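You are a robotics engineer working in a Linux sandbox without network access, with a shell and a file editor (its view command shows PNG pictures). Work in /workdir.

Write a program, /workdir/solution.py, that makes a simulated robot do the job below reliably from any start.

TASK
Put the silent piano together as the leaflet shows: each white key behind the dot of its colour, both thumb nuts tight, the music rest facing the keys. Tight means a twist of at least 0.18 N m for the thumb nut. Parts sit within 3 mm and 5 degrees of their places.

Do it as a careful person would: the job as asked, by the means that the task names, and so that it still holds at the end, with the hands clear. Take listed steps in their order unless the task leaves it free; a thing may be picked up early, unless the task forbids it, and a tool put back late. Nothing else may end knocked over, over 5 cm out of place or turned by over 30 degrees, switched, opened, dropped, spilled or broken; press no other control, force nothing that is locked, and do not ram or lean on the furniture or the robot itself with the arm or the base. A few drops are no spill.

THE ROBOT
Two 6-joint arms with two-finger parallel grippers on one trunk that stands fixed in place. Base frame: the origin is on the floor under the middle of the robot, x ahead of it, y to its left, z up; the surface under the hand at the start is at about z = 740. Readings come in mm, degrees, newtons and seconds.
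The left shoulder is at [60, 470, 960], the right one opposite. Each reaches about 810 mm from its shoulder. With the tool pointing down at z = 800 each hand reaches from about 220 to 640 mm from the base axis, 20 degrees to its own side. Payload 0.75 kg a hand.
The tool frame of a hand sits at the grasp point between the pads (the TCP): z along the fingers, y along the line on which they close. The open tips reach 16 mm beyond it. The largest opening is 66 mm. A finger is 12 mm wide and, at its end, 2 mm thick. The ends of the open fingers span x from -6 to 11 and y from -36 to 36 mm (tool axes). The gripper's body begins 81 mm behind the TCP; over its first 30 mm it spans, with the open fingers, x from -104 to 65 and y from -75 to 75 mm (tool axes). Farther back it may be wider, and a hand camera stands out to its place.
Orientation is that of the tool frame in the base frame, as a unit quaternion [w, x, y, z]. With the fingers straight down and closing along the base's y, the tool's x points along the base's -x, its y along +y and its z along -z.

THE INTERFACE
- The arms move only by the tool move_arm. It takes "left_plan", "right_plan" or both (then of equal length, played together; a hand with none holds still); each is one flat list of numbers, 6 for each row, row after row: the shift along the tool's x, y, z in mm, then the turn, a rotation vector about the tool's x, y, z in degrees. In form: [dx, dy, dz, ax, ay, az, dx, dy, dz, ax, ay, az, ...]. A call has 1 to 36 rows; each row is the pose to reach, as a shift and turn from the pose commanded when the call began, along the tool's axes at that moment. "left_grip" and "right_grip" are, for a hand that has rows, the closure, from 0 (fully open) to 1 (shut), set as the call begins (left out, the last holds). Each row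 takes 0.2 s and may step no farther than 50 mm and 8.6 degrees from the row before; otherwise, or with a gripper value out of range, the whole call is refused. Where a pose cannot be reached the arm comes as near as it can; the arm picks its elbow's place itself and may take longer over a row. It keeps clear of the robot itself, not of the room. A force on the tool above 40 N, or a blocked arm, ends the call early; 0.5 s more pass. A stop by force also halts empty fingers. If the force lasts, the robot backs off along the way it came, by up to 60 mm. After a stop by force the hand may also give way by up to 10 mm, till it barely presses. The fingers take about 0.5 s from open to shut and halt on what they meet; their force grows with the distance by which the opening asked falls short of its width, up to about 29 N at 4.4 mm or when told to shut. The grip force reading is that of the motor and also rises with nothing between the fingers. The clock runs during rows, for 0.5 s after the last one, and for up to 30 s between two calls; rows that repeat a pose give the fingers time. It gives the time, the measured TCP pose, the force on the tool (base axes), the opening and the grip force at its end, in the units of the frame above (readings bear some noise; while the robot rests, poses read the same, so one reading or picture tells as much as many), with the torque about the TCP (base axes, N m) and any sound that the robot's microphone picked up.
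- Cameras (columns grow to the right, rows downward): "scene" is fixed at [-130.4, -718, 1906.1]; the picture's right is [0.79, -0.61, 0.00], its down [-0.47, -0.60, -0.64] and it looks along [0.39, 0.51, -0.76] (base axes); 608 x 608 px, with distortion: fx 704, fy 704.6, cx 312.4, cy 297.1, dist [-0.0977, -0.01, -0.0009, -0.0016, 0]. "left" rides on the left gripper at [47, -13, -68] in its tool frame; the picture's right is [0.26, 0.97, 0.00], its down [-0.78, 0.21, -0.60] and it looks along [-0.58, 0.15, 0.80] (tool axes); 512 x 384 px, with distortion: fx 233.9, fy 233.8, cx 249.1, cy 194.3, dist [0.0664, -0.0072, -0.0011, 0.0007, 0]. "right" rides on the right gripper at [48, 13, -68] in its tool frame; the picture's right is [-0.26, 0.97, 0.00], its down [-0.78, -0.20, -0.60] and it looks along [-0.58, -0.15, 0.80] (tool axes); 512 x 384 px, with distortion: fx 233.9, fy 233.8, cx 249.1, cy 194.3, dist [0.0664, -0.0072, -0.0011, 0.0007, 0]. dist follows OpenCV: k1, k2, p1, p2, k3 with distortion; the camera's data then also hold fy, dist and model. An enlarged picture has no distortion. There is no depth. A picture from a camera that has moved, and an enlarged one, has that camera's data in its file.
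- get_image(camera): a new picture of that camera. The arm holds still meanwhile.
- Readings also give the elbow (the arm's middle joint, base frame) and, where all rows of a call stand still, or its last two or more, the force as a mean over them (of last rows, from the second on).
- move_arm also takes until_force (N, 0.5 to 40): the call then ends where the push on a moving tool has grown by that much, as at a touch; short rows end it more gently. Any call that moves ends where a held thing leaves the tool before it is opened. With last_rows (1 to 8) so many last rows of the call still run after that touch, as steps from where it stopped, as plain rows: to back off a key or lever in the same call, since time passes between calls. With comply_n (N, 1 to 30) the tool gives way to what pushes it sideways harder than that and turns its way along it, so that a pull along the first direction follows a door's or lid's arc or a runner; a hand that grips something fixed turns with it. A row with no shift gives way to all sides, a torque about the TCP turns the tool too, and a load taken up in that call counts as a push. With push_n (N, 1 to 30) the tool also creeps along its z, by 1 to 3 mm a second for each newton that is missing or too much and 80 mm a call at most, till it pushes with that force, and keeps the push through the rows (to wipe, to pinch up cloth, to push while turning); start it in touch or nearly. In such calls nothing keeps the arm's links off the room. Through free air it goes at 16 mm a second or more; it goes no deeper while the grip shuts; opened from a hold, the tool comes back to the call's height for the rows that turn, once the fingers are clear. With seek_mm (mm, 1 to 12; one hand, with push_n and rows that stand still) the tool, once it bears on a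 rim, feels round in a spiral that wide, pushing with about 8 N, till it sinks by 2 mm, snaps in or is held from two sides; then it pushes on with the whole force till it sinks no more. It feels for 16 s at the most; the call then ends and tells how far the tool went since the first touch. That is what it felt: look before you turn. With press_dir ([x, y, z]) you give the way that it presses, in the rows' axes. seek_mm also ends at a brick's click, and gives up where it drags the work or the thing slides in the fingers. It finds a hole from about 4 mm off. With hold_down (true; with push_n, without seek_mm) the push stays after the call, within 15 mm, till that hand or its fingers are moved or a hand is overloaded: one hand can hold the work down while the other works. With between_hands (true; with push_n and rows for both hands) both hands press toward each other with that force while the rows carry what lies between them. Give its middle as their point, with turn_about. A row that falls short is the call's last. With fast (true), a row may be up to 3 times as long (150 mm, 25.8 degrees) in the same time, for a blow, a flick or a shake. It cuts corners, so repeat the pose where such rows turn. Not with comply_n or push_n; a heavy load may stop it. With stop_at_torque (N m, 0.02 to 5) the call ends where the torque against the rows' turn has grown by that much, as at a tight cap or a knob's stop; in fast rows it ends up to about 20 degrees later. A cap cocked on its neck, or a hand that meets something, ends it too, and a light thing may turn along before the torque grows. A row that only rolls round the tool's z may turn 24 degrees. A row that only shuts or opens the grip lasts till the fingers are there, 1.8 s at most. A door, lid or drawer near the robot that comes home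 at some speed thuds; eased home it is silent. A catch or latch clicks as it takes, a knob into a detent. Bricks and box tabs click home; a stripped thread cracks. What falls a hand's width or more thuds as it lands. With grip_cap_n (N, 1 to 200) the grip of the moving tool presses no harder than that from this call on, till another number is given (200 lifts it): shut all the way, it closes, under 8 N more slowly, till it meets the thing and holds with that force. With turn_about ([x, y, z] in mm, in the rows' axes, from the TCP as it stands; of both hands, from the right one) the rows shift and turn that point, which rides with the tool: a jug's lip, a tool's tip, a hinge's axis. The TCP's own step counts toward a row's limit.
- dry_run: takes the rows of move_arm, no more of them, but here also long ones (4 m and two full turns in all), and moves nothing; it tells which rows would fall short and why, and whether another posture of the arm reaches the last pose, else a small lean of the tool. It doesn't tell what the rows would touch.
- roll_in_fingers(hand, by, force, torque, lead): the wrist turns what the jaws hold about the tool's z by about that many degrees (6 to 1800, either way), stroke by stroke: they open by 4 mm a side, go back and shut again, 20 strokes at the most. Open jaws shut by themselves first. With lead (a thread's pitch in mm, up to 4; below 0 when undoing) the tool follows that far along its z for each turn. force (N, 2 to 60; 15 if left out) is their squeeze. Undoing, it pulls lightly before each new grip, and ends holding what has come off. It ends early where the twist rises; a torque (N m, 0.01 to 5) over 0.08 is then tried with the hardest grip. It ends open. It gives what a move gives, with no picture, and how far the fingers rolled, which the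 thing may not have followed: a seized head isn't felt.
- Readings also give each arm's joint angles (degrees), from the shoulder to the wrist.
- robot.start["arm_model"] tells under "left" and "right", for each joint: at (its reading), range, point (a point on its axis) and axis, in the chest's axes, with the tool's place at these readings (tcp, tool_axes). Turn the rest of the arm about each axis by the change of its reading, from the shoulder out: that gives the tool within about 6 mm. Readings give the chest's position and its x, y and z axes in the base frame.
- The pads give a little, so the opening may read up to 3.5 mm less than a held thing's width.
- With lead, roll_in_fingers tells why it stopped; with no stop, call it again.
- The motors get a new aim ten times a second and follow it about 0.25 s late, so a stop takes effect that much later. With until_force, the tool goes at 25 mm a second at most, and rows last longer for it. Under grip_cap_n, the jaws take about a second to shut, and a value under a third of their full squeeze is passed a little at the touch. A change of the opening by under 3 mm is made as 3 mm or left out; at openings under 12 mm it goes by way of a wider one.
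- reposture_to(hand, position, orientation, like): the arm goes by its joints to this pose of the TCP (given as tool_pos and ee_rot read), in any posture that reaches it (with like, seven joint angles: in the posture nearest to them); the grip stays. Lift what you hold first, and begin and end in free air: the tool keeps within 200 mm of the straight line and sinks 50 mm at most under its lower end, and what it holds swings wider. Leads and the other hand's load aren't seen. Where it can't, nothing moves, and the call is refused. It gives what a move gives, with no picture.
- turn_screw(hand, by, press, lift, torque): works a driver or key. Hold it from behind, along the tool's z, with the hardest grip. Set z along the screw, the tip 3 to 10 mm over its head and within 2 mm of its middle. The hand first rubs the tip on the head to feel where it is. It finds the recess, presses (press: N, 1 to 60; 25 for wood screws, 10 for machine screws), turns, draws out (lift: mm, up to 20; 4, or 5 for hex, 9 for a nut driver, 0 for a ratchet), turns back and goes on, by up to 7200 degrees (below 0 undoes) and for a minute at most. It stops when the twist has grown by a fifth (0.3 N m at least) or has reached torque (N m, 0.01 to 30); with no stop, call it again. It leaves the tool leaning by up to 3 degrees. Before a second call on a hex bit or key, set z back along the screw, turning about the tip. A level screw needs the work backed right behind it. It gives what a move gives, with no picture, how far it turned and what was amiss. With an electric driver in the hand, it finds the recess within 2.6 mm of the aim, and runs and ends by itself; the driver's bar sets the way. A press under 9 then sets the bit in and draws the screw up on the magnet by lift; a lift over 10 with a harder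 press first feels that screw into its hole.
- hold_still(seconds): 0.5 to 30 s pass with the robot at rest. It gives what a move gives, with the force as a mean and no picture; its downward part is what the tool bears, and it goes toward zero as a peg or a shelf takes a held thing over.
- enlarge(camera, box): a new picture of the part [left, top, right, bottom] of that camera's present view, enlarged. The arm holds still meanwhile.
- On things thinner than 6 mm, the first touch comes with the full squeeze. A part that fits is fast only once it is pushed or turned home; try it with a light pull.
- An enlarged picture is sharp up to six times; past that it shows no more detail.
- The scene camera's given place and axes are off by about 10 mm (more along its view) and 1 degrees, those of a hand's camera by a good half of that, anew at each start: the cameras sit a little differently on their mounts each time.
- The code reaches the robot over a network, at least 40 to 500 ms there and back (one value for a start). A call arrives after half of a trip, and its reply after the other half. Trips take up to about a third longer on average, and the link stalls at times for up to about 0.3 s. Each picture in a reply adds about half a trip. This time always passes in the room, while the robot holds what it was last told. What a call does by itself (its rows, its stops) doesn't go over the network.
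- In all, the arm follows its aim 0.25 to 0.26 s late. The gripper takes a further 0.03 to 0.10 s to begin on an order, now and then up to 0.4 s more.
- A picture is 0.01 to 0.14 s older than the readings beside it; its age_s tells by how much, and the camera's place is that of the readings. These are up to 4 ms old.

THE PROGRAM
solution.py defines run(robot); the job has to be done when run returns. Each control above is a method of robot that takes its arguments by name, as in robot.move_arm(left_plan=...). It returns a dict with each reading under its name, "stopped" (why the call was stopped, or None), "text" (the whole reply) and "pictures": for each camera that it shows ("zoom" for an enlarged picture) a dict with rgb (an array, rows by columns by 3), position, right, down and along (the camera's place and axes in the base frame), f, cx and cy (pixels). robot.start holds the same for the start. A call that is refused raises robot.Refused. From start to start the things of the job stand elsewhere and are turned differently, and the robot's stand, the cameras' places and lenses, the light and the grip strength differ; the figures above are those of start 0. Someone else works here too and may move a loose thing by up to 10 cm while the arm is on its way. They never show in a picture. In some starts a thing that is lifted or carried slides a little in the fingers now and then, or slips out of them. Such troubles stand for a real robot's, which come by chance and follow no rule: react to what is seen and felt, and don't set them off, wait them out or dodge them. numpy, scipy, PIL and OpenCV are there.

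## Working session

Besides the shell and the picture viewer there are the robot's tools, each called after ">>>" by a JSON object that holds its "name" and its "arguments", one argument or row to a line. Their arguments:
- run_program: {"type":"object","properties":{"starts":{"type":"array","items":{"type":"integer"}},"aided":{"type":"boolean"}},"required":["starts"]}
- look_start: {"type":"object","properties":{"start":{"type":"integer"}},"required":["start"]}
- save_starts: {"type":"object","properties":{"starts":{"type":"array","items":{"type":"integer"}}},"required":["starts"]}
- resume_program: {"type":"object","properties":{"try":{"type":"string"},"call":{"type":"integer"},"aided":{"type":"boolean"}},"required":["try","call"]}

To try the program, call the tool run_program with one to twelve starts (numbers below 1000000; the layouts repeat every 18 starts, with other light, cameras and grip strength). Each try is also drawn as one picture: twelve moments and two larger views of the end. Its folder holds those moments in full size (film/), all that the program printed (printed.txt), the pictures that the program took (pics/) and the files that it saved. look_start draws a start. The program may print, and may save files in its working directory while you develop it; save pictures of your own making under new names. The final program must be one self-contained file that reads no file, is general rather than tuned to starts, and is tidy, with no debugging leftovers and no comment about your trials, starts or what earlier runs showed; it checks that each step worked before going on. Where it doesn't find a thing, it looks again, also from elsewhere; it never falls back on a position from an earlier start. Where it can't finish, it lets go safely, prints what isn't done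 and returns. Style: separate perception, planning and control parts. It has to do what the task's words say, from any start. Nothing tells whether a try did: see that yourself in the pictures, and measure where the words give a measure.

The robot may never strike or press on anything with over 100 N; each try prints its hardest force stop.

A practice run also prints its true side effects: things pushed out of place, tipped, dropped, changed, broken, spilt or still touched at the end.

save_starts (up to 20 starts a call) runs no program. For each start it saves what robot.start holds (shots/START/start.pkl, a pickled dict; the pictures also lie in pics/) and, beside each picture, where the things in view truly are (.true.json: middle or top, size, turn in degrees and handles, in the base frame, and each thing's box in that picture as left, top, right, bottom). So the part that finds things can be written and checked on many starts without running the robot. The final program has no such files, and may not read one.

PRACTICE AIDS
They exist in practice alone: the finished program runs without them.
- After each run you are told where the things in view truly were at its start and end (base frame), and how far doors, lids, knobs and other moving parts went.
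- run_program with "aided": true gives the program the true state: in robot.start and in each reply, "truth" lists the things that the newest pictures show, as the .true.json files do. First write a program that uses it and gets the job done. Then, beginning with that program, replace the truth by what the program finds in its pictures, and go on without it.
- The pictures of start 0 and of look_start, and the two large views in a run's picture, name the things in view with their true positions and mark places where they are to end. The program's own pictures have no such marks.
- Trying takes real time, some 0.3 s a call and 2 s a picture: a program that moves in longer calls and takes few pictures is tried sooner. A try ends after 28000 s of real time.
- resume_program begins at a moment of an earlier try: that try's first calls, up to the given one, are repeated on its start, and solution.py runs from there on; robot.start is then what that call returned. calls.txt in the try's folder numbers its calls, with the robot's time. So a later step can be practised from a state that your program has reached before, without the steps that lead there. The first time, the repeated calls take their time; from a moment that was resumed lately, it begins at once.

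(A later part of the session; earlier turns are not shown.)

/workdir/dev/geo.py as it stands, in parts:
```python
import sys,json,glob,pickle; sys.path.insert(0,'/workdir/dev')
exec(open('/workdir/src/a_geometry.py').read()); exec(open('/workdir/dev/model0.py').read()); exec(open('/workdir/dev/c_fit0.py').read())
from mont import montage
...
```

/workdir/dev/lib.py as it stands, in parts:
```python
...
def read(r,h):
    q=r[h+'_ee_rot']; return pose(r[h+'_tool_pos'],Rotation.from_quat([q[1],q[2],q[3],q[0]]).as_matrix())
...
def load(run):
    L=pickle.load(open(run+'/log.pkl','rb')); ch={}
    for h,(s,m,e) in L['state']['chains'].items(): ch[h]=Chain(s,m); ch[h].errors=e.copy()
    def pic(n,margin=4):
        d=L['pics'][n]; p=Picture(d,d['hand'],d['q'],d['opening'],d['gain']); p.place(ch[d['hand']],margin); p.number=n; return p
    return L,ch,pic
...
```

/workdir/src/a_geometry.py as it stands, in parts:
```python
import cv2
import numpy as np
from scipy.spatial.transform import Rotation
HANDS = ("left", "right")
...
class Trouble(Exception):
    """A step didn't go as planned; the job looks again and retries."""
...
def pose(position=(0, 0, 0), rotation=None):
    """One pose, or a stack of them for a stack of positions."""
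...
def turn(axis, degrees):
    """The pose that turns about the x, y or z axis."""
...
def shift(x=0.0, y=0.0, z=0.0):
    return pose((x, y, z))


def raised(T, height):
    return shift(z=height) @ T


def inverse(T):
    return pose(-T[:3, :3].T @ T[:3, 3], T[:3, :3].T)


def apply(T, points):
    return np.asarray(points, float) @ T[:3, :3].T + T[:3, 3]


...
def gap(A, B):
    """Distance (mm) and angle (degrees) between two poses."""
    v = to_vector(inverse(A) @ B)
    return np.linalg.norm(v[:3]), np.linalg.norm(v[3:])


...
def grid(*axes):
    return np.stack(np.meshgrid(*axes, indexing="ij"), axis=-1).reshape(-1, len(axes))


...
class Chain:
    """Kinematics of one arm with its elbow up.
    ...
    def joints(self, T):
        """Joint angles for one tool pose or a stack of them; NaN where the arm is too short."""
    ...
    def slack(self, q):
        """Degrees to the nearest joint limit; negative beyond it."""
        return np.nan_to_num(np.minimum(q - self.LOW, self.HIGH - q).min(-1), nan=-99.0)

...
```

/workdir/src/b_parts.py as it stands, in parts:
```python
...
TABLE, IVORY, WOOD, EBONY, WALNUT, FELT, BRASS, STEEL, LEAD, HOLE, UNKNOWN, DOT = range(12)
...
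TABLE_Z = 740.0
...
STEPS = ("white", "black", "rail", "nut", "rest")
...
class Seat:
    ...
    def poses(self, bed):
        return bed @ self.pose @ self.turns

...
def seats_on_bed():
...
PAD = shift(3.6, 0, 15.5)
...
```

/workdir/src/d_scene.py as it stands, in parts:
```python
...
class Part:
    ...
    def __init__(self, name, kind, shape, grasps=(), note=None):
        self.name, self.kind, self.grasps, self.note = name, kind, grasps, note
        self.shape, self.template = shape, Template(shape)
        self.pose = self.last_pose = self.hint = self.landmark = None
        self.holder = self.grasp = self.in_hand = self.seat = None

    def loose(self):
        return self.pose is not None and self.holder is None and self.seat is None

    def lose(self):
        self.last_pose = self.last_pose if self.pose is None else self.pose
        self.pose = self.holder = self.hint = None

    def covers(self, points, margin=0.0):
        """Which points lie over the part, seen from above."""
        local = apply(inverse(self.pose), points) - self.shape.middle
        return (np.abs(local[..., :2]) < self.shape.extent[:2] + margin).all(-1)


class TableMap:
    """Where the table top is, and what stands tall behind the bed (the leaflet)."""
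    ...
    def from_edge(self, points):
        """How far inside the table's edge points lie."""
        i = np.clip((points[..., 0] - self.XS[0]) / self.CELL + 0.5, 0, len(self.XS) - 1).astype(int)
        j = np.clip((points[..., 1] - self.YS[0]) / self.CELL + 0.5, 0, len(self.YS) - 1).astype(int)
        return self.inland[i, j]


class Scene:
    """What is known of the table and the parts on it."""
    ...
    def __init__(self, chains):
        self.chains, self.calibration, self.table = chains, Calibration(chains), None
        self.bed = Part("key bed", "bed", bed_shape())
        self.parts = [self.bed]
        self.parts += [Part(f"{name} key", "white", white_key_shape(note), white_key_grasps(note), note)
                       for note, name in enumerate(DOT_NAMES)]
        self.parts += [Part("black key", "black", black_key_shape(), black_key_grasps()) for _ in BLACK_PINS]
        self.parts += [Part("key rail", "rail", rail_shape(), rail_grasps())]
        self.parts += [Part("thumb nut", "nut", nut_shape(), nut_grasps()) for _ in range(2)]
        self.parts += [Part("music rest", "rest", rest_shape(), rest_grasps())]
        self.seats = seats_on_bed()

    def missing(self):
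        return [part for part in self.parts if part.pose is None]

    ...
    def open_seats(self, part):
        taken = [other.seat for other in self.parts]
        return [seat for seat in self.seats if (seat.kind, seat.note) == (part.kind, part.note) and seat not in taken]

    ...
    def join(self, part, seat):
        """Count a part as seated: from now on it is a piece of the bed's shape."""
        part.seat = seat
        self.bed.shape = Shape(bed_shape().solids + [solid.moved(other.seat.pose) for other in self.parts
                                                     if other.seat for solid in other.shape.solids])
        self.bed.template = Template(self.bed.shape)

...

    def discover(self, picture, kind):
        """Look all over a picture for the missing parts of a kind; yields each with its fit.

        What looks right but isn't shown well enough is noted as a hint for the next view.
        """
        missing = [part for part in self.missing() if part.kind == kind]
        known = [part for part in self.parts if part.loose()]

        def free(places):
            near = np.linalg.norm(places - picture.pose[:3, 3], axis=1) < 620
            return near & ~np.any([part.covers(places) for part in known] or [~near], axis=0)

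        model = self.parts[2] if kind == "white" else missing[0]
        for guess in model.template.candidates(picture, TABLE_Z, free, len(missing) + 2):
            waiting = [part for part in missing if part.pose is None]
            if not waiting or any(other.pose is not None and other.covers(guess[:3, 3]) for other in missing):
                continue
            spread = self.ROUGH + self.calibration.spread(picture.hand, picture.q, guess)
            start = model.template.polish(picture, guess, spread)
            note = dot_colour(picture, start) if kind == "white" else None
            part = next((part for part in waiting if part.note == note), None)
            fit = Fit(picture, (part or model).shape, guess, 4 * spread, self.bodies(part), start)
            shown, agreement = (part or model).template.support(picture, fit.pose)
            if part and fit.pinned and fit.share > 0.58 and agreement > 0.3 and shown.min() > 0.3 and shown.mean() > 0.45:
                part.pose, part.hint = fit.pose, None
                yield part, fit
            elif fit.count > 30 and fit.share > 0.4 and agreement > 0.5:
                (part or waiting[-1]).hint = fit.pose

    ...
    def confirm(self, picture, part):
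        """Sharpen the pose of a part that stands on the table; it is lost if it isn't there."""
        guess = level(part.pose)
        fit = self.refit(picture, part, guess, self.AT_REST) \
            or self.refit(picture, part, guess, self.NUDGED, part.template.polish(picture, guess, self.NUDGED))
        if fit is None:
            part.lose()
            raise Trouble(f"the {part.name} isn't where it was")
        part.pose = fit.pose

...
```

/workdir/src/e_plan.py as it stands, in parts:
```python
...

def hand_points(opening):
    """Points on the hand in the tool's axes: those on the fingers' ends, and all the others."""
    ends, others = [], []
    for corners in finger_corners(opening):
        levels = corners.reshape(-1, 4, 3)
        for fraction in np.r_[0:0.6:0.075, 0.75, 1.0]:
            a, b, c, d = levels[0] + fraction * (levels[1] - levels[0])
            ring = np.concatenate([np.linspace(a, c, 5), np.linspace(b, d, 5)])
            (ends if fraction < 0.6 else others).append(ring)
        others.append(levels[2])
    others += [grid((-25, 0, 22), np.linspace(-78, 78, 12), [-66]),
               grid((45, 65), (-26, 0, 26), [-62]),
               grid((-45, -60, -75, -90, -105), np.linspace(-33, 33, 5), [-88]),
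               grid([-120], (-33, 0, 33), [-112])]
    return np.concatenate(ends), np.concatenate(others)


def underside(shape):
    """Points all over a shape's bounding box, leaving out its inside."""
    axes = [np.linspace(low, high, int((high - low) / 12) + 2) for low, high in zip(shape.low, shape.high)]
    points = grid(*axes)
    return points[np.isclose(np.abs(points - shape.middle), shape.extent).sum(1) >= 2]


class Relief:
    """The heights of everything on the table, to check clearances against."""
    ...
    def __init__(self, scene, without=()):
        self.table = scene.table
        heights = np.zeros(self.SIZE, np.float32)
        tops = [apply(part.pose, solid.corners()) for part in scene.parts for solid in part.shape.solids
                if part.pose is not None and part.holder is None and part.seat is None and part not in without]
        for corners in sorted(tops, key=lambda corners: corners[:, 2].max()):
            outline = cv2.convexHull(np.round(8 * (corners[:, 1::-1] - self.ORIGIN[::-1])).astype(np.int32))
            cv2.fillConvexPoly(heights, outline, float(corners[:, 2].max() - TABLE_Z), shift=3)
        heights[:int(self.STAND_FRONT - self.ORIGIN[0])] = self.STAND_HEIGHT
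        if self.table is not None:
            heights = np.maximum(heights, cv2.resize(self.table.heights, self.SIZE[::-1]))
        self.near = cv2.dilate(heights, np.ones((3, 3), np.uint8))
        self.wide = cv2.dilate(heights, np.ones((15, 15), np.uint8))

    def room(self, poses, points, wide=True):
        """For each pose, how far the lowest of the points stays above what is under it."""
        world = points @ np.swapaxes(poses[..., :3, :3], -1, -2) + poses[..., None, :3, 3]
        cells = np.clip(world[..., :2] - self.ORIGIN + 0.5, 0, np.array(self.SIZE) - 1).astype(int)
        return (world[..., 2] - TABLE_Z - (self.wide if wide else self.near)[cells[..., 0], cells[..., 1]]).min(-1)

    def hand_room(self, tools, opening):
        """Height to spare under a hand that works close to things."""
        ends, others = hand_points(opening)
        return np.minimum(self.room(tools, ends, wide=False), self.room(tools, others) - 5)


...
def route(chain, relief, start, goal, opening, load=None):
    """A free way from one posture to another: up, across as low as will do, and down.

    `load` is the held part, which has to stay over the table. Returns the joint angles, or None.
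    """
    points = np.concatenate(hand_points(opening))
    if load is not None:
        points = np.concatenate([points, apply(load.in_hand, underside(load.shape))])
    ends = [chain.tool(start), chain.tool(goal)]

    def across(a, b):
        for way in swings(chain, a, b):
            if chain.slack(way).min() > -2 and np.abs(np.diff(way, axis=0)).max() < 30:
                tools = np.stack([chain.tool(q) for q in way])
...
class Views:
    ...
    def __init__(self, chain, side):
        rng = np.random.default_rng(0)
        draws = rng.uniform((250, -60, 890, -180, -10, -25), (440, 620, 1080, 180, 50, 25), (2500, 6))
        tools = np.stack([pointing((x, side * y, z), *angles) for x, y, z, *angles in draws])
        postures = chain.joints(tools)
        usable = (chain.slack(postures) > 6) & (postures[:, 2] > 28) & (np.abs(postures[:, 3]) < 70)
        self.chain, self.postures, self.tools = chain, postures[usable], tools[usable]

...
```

```bash
cd /workdir && python3 - <<'E'
s=open('src/d_scene.py').read()
s=s.replace("self.pose = self.last_pose = self.hint = self.landmark = None","self.pose = self.last_pose = self.landmark = None").replace("self.pose = self.holder = self.hint = None","self.pose = self.holder = None")
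s=s.replace("self.seats = seats_on_bed()\n","self.seats, self.hints = seats_on_bed(), []\n")
s=s.replace('''            if not waiting or any(other.pose is not None and other.covers(guess[:3, 3]) for other in missing):
                continue
''','''            if not waiting or self.explained(model, guess):
                continue
''')
s=s.replace("part.pose, part.hint = fit.pose, None","part.pose = fit.pose")
s=s.replace("(part or waiting[-1]).hint = fit.pose","self.hints.append((fit.count, model, fit.pose))")
s=s.replace('''    def discover(self, picture, kind):''','''    def explained(self, model, T):
        """Whether a part at T would lie largely where known parts are."""
        spots = apply(T, model.template.points[model.template.materials != TABLE])
        return sum(part.covers(spots, 3).mean() for part in self.parts if part.loose()) > 0.35

    def next_hint(self):
        """The corners of the likeliest thing that was glimpsed and is still unexplained."""
        kinds = [part.kind for part in self.missing()]
        self.hints = [(count, model, T) for count, model, T in self.hints if model.kind in kinds and not self.explained(model, T)]
        if not self.hints:
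            return None
        _, model, T = max(self.hints, key=lambda hint: hint[0])
        self.hints = [hint for hint in self.hints if gap(hint[2], T)[0] > 25]
        return apply(T, model.shape.middle + model.shape.extent * grid((-1, 0, 1), (-1, 0, 1), (-1, 1)))

    def discover(self, picture, kind):''')
open('src/d_scene.py','w').write(s)

s=open('src/e_plan.py').read()
s=s.replace("self.near = cv2.dilate(heights, np.ones((3, 3), np.uint8))","self.near = cv2.dilate(heights, np.ones((5, 5), np.uint8))")
s=s.replace("def hand_points(opening):","@lru_cache\ndef hand_points(opening):")
s=s.replace("points = np.concatenate(hand_points(opening))","points = np.concatenate(hand_points(round(opening)))").replace("ends, others = hand_points(opening)","ends, others = hand_points(round(opening))")
s=s.replace("draws = rng.uniform((250, -60, 890, -180, -10, -25), (440, 620, 1080, 180, 50, 25), (2500, 6))","draws = rng.uniform((220, -60, 890, -180, -10, -25), (440, 640, 1080, 180, 50, 25), (4000, 6))")
open('src/e_plan.py','w').write(s)
s=open('src/a_geometry.py').read()
s=s.replace("import cv2\n","from collections import namedtuple\nfrom functools import lru_cache\n\nimport cv2\n")
open('src/a_geometry.py','w').write(s)
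E
cat > src/f_moves.py <<'E'


# ======================================================================
# Planning: which hand takes which part how, and where it puts it
# ======================================================================

Pick = namedtuple("Pick", "part hand grasp cost")
Delivery = namedtuple("Delivery", "pose seat lift")
HOVER = 36.0
LEAST_STROKE = 60


def strain(chain, tools):
    """How hard tool poses, and those just above them, are to reach: 0 at ease, infinite out of reach."""
    q = chain.joints(np.stack([tools, raised(tools, HOVER)]))
    stretch = np.maximum(52 - q[..., 2], 0) / 20
    cramp = np.maximum(14 - np.minimum(q - chain.LOW, chain.HIGH - q)[..., [0, 1, 3, 4, 5]], 0) / 12
    cost = stretch ** 2 + (cramp ** 2).sum(-1)
    return np.where((chain.slack(q) > 2) & (q[..., 2] > 23), cost, np.inf).max(0)


class Planner:
    """Chooses grasps and places for the scene as it stands."""

    SPOTS = np.stack([shift(x, y, TABLE_Z) @ turn("z", yaw) for x, y, yaw
                      in grid(np.arange(225.0, 620, 26), np.arange(-420.0, 421, 28), np.arange(0.0, 360, 30))])

    def __init__(self, scene):
        self.scene, self.chains, self.relief = scene, scene.chains, Relief(scene)

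    def pick_cost(self, hand, T, grasp):
        tool = T @ grasp.hold
        if self.relief.hand_room(tool, grasp.opening) < 1:
            return np.inf
        return strain(self.chains[hand], tool) + 0.3 * grasp.cost

    def seating(self, part, hand, grasp, hold):
        """The best way to seat a part that is held so, and its cost."""
        options = [(np.inf, None)]
        for seat in self.scene.open_seats(part):
            goals = seat.poses(self.scene.bed.pose)
            tools = raised(goals, min(seat.depth, 12)) @ hold
            costs = strain(self.chains[hand], tools) + grasp.cost
            lifts = np.maximum(2.0 - self.relief.hand_room(goals @ hold, grasp.release), 0.0)
            costs[lifts > max(seat.depth - 8, 1)] = np.inf
            if part.kind == "nut":
                steps = LEAST_STROKE // 15
                costs = np.max([np.roll(costs, step) for step in range(steps + 1)], axis=0)
                roll = self.chains[hand].joints(tools)[:, 5]
                costs = costs + np.nan_to_num(roll) / 300
                costs[~(np.roll(roll, steps) > roll)] = np.inf
            best = costs.argmin()
            options.append((costs[best], Delivery(goals[best], seat, lifts[best])))
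        return min(options, key=lambda option: option[0])

    def takers(self, part):
        """The hands and grasps that can seat a part, with their costs."""
        costs = {}
        for hand in HANDS:
            for grasp in part.grasps:
                key = (hand, grasp.tilt if part.kind == "nut" else grasp)
                if key not in costs:
                    costs[key] = self.seating(part, hand, grasp, grasp.hold)[0]
                if costs[key] < np.inf:
                    yield hand, grasp, costs[key]

    def relay(self, part, givers, takers):
        """A free spot on the table where one of the `givers` (hand, grasp, hold, cost) can leave a part
        for one of the `takers`. Returns the cost, the giver and the spot."""
        relief = Relief(self.scene, without=[part])
        base = underside(part.shape)
        base = base[base[:, 2] < 1]
        spots = self.SPOTS[::12] if part.kind == "nut" else self.SPOTS
        middles = (spots @ np.r_[part.shape.middle, 1])[:, :3]
        inland = self.scene.table.from_edge(middles)
        keep = inland > 35
        keep[keep] = relief.room(spots[keep], base * (1.1, 1.1, 1)) > -1
        spots, costs = spots[keep], np.linalg.norm(middles[keep] - part.pose[:3, 3], axis=1) / 600 + 15 / inland[keep]
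        corners = np.einsum("sij,cj->sci", spots, np.c_[base, np.ones(len(base))])
        costs[self.scene.table.from_edge(corners).min(1) < 8] = np.inf
        give = np.array([strain(self.chains[hand], spots @ hold) + cost for hand, _, hold, cost in givers])
        take = np.array([strain(self.chains[hand], spots @ grasp.hold) + cost for hand, grasp, cost in takers])
        best = (np.inf, None, None)
        bounds = costs + give.min(0) + take.min(0)
        for index in np.argsort(bounds)[:150]:
            if bounds[index] >= best[0]:
                break
            spot = spots[index]
            giver = next((k for k in np.argsort(give[:, index]) if give[k, index] < np.inf
                          and relief.hand_room(spot @ givers[k][2], givers[k][1].opening) > 1), None)
            taker = next((k for k in np.argsort(take[:, index]) if take[k, index] < np.inf
                          and relief.hand_room(spot @ takers[k][1].hold, takers[k][1].opening + 6) > 2), None)
            if giver is not None and taker is not None and costs[index] + give[giver, index] + take[taker, index] < best[0]:
                best = (costs[index] + give[giver, index] + take[taker, index], givers[giver], spot)
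        return best

    def next_pick(self, parts):
        """The part to fetch next, if need be only to pass it on by way of the table."""
        takers, direct = {}, []
        for part in parts:
            if (part.kind, part.note) not in takers:
                takers[part.kind, part.note] = sorted(self.takers(part), key=lambda taker: taker[2])
            direct += [Pick(part, hand, grasp, cost + self.pick_cost(hand, part.pose, grasp))
                       for hand, grasp, cost in takers[part.kind, part.note]]
        best = min(direct, key=lambda pick: pick.cost, default=None)
        if best is None:
            raise Trouble(f"no hand can reach the place of the {parts[0].name}")
        for part in sorted(parts, key=lambda part: abs(part.pose[1, 3])):
            good = takers[part.kind, part.note][:30]
            if not good or best.cost < good[0][2] + 3.0:
                continue
            givers = [(hand, grasp, grasp.hold, self.pick_cost(hand, part.pose, grasp)) for hand in HANDS for grasp in part.grasps]
            givers = sorted((giver for giver in givers if giver[3] < np.inf), key=lambda giver: giver[3])[:40]
            cost, giver, _ = self.relay(part, givers, good) if givers else (np.inf, None, None)
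            if cost + 2.0 < best.cost:
                return Pick(part, giver[0], giver[1], cost), True
        if best.cost == np.inf:
            raise Trouble(f"no hand can get at the {parts[0].name}")
        return best, False

    def delivery(self, part, passing):
        """Where the held part goes: to its seat if the hand that has it can get it there."""
        hold = inverse(part.in_hand)
        cost, delivery = self.seating(part, part.holder, part.grasp, hold)
        if cost < np.inf and not passing:
            return delivery
        takers = sorted(self.takers(part), key=lambda taker: taker[2])[:30]
        spot = self.relay(part, [(part.holder, part.grasp, hold, 0.0)], takers)[2] if takers else None
        return delivery if spot is None and cost < np.inf else Delivery(part.last_pose if spot is None else spot, None, 0.0)
E
cat > tmp/u10.py <<'E'
exec(open('/workdir/dev/lib.py').read())
def oracle(s,rng=None):
    ch={'left':Chain((60,470,960)),'right':Chain((60,-470,960))}; sc=Scene(ch); tr=json.load(open(f'shots/{s}/pics/000_scene.true.json'))['things']
    TP=lambda t,P:shift(*t['centre'][:2],740)@turn('z',t['yaw'])@shift(*-P.shape.middle[:2],0); bl=[t for t in tr if t['name']=='black key']; k=0
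    for P in sc.parts:
        if P.kind=='nut': continue
        ts=[bl.pop()] if P.kind=='black' and bl else [t for t in tr if t['name'][:3]==P.name[:3] and t['name'][-3:]==P.name[-3:] and P.kind!='black']
        if ts: P.pose=TP(ts[0],P)
        else: print('no truth',P.name); P.seat=sc.open_seats(P)[-1]; P.pose=np.eye(4)
    b=sc.bed.pose; edge=200 if min(t['centre'][0] for t in tr)<270 else 250 if min(t['centre'][0] for t in tr)<320 else 300
    for P,dy in zip([P for P in sc.parts if P.kind=='nut'],(-75,-178)):
        P.pose=shift(edge+30,b[1,3]+dy,740)
        while any(o is not P and o.pose is not None and o.covers(P.pose[:3,3],22) for o in sc.parts): P.pose=shift(0,-20,0)@P.pose
    t=sc.table=TableMap.__new__(TableMap); C=t.CELLS; t.inland=np.minimum(C[:,0]-edge,720-np.abs(C[:,1])).reshape(len(t.XS),-1)
    t.heights=(np.clip((C[:,0]-b[0,3]-165)*4,0,300)*(np.abs(C[:,1]-b[1,3])<215)).reshape(len(t.XS),-1).astype(np.float32)
    return sc
if __name__=='__main__':
  for s in map(int,sys.argv[1:]):
    sc=oracle(s); out=[]; t0=time.process_time(); n=0
    try:
      for kind in STEPS:
        while (parts:=[p for p in sc.parts if p.kind==kind and p.seat is None]):
            n+=1
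            if n>45: raise Trouble('loop')
            pk,passing=Planner(sc).next_pick(parts); P=pk.part; g=pk.grasp; c=sc.chains[pk.hand]; q0=c.joints(P.pose@g.hold)
            P.holder,P.grasp,P.in_hand,P.last_pose=pk.hand,g,inverse(g.hold),P.pose; pl=Planner(sc); d=pl.delivery(P,passing)
            q1=c.joints(raised(d.pose,(d.seat.depth if d.seat else 0)+12)@g.hold); r=route(c,pl.relief,q0,q1,g.width,P)
            tip=(g.hold@PAD)[:3,3]; out.append('%s%s:%s%d/%d%s %.1f e%d%s'%(P.name[:3] if kind!='nut' else 'nut','' if d.seat else '*',pk.hand[0],tip[1] if kind in('white','black') else tip[0],g.tilt,'f' if g.hold[1,0]<0 and kind in('white','black') else '',pk.cost,min(q0[2],q1[2]),' NOROUTE' if r is None else ''))
            P.holder=None; P.pose=d.pose
            if d.seat: sc.join(P,d.seat)
    except Trouble as e: out.append('TROUBLE %s'%e)
    print(s,np.round(sc.bed.pose[:2,3]),'%.0fs'%(time.process_time()-t0),n,' | '.join(out),flush=True)
E
(python3 tmp/u10.py 0 1 2 3 4 5 6 7 8 > tmp/o6.txt 2>&1 &  python3 tmp/u10.py 9 10 11 12 13 14 15 16 17 > tmp/o3.txt 2>&1; wait); cat tmp/o6.txt tmp/o3.txt
```

```text
0 [433.  51.] 12s 16 tea:l-20/22 0.1 e70 | blu:r-20/22 0.1 e55 | ora:l-20/22 0.3 e90 | yel:l-20/12 0.5 e76 | red:l-20/22f 0.7 e58 | gre:r-36/38 0.8 e52 | pin:l-36/38 0.9 e52 | pur:l-36/12 1.1 e41 | bla:r-23/22 0.2 e62 | bla:r-40/12 0.8 e43 | bla:r-56/12 2.5 e34 | bla*:r-24/0 1.1 e100 | bla:l-40/12 0.6 e54 | bla*:r-24/0 1.2 e100 | bla:l-40/12 0.6 e54 | TROUBLE no hand can get at the key rail
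1 [ 519. -164.] 14s 21 gre:r-20/22 0.2 e80 | blu:r-20/0 0.7 e68 | ora:r-36/38 1.2 e52 | pin*:l-36/22 1.5 e59 | pin:r-52/30 1.6 e47 | yel*:l-36/22 1.1 e49 | yel:r-36/22 0.4 e52 | pur*:l-20/22 1.0 e60 | pur:r-36/30 0.8 e53 | red*:l-20/22 1.1 e60 | red:r-36/30 0.8 e53 | tea*:l-20/22 1.2 e60 | tea:r-36/30 0.8 e53 | bla:r-24/12 0.2 e56 | bla:r-24/12f 0.7 e53 | bla:r-24/12f 0.9 e45 | bla:r-24/0f 1.1 e57 | bla:r-24/0f 1.3 e44 | key:r68/12 0.2 e65 | nut:r3/0 -0.5 e64 | TROUBLE no hand can reach the place of the thumb nut
2 [487.  10.] 9s 12 ora:l-20/22 0.1 e69 | blu:r-20/22 0.1 e55 | yel:l-20/22 0.3 e59 | tea:l-36/22 0.4 e47 | red:l-20/0f 1.2 e49 | gre:r-36/30 1.3 e45 | pur:l-52/38 3.0 e39 | pin:l-100/35 4.9 e37 NOROUTE | bla:r-24/12 0.3 e49 | bla:r-40/12 0.8 e43 | bla:r-23/22 2.1 e36 | TROUBLE no hand can get at the black key
3 [365. -41.] 6s 7 ora:l-20/22 0.1 e76 | blu:r-20/22 0.3 e95 | yel:l-20/12 0.3 e61 | gre:r-20/12 0.3 e75 | red:l-20/12 0.4 e80 | tea:l-36/-12f 1.9 e42 | TROUBLE no hand can get at the purple key
4 [ 512. -149.] 14s 21 blu:r-20/12 0.3 e81 | gre:r-20/12 0.5 e70 | ora:r-36/38 1.4 e49 | pin*:l-20/22 0.8 e62 | pin:r-36/22 0.6 e50 | yel*:l-20/22 0.5 e62 | yel:r-20/22 0.2 e59 | pur*:l-20/22 0.6 e62 | pur:r-20/22 0.2 e59 | red*:l-20/12 0.7 e62 | red:r-20/22 0.2 e59 | tea*:l-20/0 1.0 e55 | tea:r-20/22 0.2 e59 | bla:r-23/22 0.1 e69 | bla:r-24/12 0.4 e65 | bla:r-24/12f 0.8 e49 | bla:r-40/12f 1.0 e50 | bla:r-24/0f 1.1 e56 | key:r82/30 0.6 e61 | nut:r3/0 -0.5 e59 | TROUBLE no hand can reach the place of the thumb nut
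5 [495. -91.] 13s 20 gre:r-20/22 0.2 e67 | blu:r-20/22 0.2 e82 | red:l-36/22 0.8 e44 | yel:l-52/38 2.2 e39 | ora*:l-20/22 1.1 e63 | ora:l-36/38 1.0 e49 | pin*:l-20/22 1.3 e87 | pin:r-52/38 1.3 e56 | pur*:l-20/22 1.3 e80 | pur:r-36/30 0.8 e53 | tea*:l-20/-25f 2.0 e67 | tea:r-36/30 0.8 e53 | bla:r-23/22 0.2 e58 | bla:r-23/22 0.8 e72 | bla:r-24/12f 1.0 e44 | bla:r-24/0f 1.1 e54 | bla:r-72/-12f 2.3 e47 | key:l-96/38 2.7 e35 | nut:r0/0 -0.5 e61 | TROUBLE no hand can reach the place of the thumb nut
6 [361.  49.] 7s 8 pin:l-20/12 0.3 e80 | yel:l-20/12 0.4 e47 | ora:l-20/0 0.6 e51 | red:l-20/22f 0.7 e63 | tea:l-20/22f 0.7 e92 | pur:l-20/22f 0.7 e98 | gre:r-36/22f 0.8 e56 | TROUBLE no hand can get at the blue key
7 [533.  51.] 6s 8 ora:l-20/22 0.1 e68 | tea:l-36/22 0.4 e48 | yel:l-36/12 0.4 e52 | blu:r-36/38 1.1 e47 | red:l-36/0f 1.2 e52 | pur:l-52/38 2.5 e44 | pin:l-100/35 4.2 e45 | TROUBLE no hand can get at the green key
8 [462. -92.] 14s 21 red:l-20/22 0.3 e49 | gre:r-20/12 0.3 e67 | blu:r-20/12 0.3 e81 | yel:l-68/30 1.7 e43 | ora*:l-52/0 0.8 e57 | ora:r-20/22 0.1 e63 | pin*:l-20/22 0.6 e72 | pin:r-20/22 0.1 e66 | pur*:l-20/22 0.8 e89 | pur:r-36/22 0.4 e53 | tea*:l-20/22 1.1 e89 | tea:r-36/22 0.4 e53 | bla:r-24/12 0.3 e59 | bla:r-24/12f 0.7 e58 | bla:r-24/12f 0.8 e49 | bla:r-40/12 0.9 e53 | bla:r-24/0f 1.1 e57 | key*:l-68/12 0.6 e111 | key:r-82/12 0.2 e59 | nut:r3/0 -0.5 e71 | TROUBLE no hand can reach the place of the thumb nut
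9 [ 532. -149.] 13s 21 blu:r-20/22 0.1 e85 | gre:r-20/12 0.3 e64 | ora:r-36/22 0.4 e54 | pin*:l-36/22 0.9 e60 | pin:r-36/22 0.6 e50 | yel*:l-20/22 0.5 e62 | yel:r-20/22 0.2 e59 | pur*:l-20/22 0.6 e62 | pur:r-20/22 0.2 e59 | red*:l-20/22 0.7 e62 | red:r-20/22 0.2 e57 | tea*:l-20/22 0.8 e62 | tea:r-20/22 0.2 e59 | bla:r-40/12 0.6 e55 | bla:r-24/0 1.0 e58 | bla:r-24/12 1.0 e58 | bla:r-24/0f 1.1 e61 | bla:r-24/0f 1.1 e47 | key:r82/30 0.8 e55 | nut:r3/0 -0.5 e51 | TROUBLE no hand can reach the place of the thumb nut
10 [402. -89.] 14s 17 ora:l-20/22 0.2 e53 | blu:r-20/12 0.3 e93 | red:l-20/12 0.3 e56 | gre:r-20/12 0.3 e81 | yel:l-36/30 0.7 e49 | pin*:l-20/12 1.2 e77 | pin:r-52/12 0.9 e50 | pur*:l-20/12 1.2 e93 | pur:r-52/12 0.9 e50 | tea*:l-20/22 1.4 e93 | tea:r-52/30 0.9 e56 | bla:r-24/22f 0.6 e58 | bla:r-24/22f 0.6 e65 | bla:r-24/22f 0.7 e48 | bla:r-24/12f 0.9 e46 | bla:r-24/0 1.0 e53 | TROUBLE no hand can get at the key rail
11 [361. -64.] 8s 8 yel:l-20/12 0.3 e53 | red:l-20/12 0.5 e74 | gre:r-20/12f 0.8 e60 NOROUTE | blu:r-68/0 1.3 e95 | ora:l92/22 2.5 e45 | tea*:l-20/22f 0.8 e121 | tea:l-36/30 0.6 e49 | TROUBLE no hand can get at the purple key
12 [502. -49.] 31s 46 blu:r-20/22 0.1 e71 | red:l-20/22 0.4 e53 | gre:r-36/12 0.5 e48 | ora:l-36/30 0.5 e52 | yel:l-52/38 1.5 e48 | pin*:l-20/22f 2.2 e67 | pin:r-68/38 2.0 e49 | pur*:l-20/12 2.2 e92 | pur*:l-20/22 1.9 e94 | pur*:l-20/22 1.9 e94 | pur*:l-20/22 1.9 e94 | pur*:l-20/22 1.9 e94 | pur*:l-20/22 1.9 e94 | pur*:l-20/22 1.9 e94 | pur*:l-20/22 1.9 e94 | pur*:l-20/22 1.9 e94 | pur*:l-20/22 1.9 e94 | pur*:l-20/22 1.9 e94 | pur*:l-20/22 1.9 e94 | pur*:l-20/22 1.9 e94 | pur*:l-20/22 1.9 e94 | pur*:l-20/22 1.9 e94 | pur*:l-20/22 1.9 e94 | pur*:l-20/22 1.9 e94 | pur*:l-20/22 1.9 e94 | pur*:l-20/22 1.9 e94 | pur*:l-20/22 1.9 e94 |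 pur*:l-20/22 1.9 e94 | pur*:l-20/22 1.9 e94 | pur*:l-20/22 1.9 e94 | pur*:l-20/22 1.9 e94 | pur*:l-20/22 1.9 e94 | pur*:l-20/22 1.9 e94 | pur*:l-20/22 1.9 e94 | pur*:l-20/22 1.9 e94 | pur*:l-20/22 1.9 e94 | pur*:l-20/22 1.9 e94 | pur*:l-20/22 1.9 e94 | pur*:l-20/22 1.9 e94 | pur*:l-20/22 1.9 e94 | pur*:l-20/22 1.9 e94 | pur*:l-20/22 1.9 e94 | pur*:l-20/22 1.9 e94 | pur*:l-20/22 1.9 e94 | pur*:l-20/22 1.9 e94 | TROUBLE loop
13 [450. -96.] 17s 46 blu:r-20/22 0.2 e93 | gre:r-20/12 0.3 e73 | red:l-20/22 0.4 e49 | ora:l-36/30 0.8 e46 | yel:l-52/38 2.2 e39 | pin*:l-20/22 1.0 e77 | pin:r-36/30 0.8 e53 | pur*:l-20/22 1.1 e80 | pur:r-36/30 0.8 e53 | tea*:l-20/22 1.7 e87 | tea:r-52/38 1.3 e56 | bla:r-24/12 0.2 e57 | bla:r-24/12 0.3 e66 | bla:r-24/12 0.4 e77 | bla:r-24/12 0.4 e83 | bla:r-24/12f 0.7 e61 | key:l-82/30 0.5 e53 | nut:r0/0 -0.5 e73 | nut*:r0/8 14.3 e46 | nut*:l0/0 12.4 e65 | nut*:l0/0 12.3 e65 | nut*:l0/0 12.3 e65 | nut*:l0/0 12.3 e65 | nut*:l0/0 12.3 e65 | nut*:l0/0 12.3 e65 | nut*:l0/0 12.3 e65 | nut*:l0/0 12.3 e65 | nut*:l0/0 12.3 e65 | nut*:l0/0 12.3 e65 | nut*:l0/0 12.3 e65 | nut*:l0/0 12.3 e65 | nut*:l0/0 12.3 e65 | nut*:l0/0 12.3 e65 | nut*:l0/0 12.3 e65 | nut*:l0/0 12.3 e65 | nut*:l0/0 12.3 e65 | nut*:l0/0 12.3 e65 | nut*:l0/0 12.3 e65 | nut*:l0/0 12.3 e65 | nut*:l0/0 12.3 e65 | nut*:l0/0 12.3 e65 | nut*:l0/0 12.3 e65 | nut*:l0/0 12.3 e65 | nut*:l0/0 12.3 e65 | nut*:l0/0 12.3 e65 | TROUBLE loop
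14 [ 425. -101.] 13s 21 gre:r-20/12 0.3 e80 | blu:r-20/12 0.3 e92 | red:l-20/22 0.3 e53 | ora:l-36/30 0.7 e48 | yel:l-52/38 2.4 e38 | pin*:l-20/22 0.7 e89 | pin:r-36/22 0.4 e53 | pur*:l-20/12 0.9 e84 | pur:r-36/30 0.6 e58 | tea*:l-20/22 1.1 e73 | tea:r-36/22 0.4 e53 | bla:r-24/22f 0.6 e57 | bla:r-24/22f 0.6 e50 | bla:r-24/12f 0.7 e57 | bla:r-24/12 1.0 e66 | bla:r-24/12 1.0 e74 | key:l82/22 0.3 e53 | nut:r0/0 -0.5 e80 | nut*:r3/0 8.1 e45 | nut:l3/14 8.0 e33 | mus:r0/15 0.0 e62
15 [457. -91.] 12s 20 blu:r-20/12 0.3 e82 | gre:r-20/12 0.3 e68 | red:l-20/22 0.7 e51 | ora:l-52/22 0.7 e47 | yel:l-52/38 1.4 e47 | pin*:l-20/22 1.3 e85 | pin:r-52/38 1.3 e56 | pur*:l-20/12 1.5 e99 | pur:r-68/30 1.2 e57 | tea*:l-20/0 1.7 e60 | tea:r-52/38 1.3 e56 | bla:r-24/12 0.2 e60 | bla:r-24/12 0.3 e73 | bla:r-24/12f 0.7 e60 | bla:r-24/12f 0.8 e51 | bla:r-24/12 1.0 e49 | key*:l-96/12 0.7 e81 | key:r-82/12 0.3 e56 | nut:r3/0 -0.5 e73 | TROUBLE no hand can reach the place of the thumb nut
16 [ 512. -153.] 13s 21 blu:r-20/12 0.3 e81 | gre:r-20/12 0.3 e71 | ora:r-68/30 2.0 e44 | pin*:l-36/12 0.7 e51 | pin:r-20/22 0.1 e69 | yel*:l-36/22 1.3 e53 | yel:r-52/30 1.1 e53 | pur*:l-36/22 1.6 e53 | pur:r-52/30 1.3 e53 | red*:l-20/12 0.9 e50 | red:r-20/22 0.1 e66 | tea*:l-20/12 1.1 e50 | tea:r-20/22 0.1 e69 | bla:r-24/12 0.2 e59 | bla:r-24/12f 0.8 e49 | bla:r-40/12f 1.0 e51 | bla:r-24/0f 1.1 e57 | bla:r-24/30 1.4 e84 | key:r82/12 0.2 e62 | nut:r3/0 -0.5 e59 | TROUBLE no hand can reach the place of the thumb nut
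17 [534. -53.] 5s 6 blu:r-20/22 0.1 e62 | gre:r-36/22 0.3 e50 | ora:l-36/38 0.9 e51 | red:l-36/22 1.2 e46 | yel:l-52/38 2.0 e41 | TROUBLE no hand can get at the teal key
```

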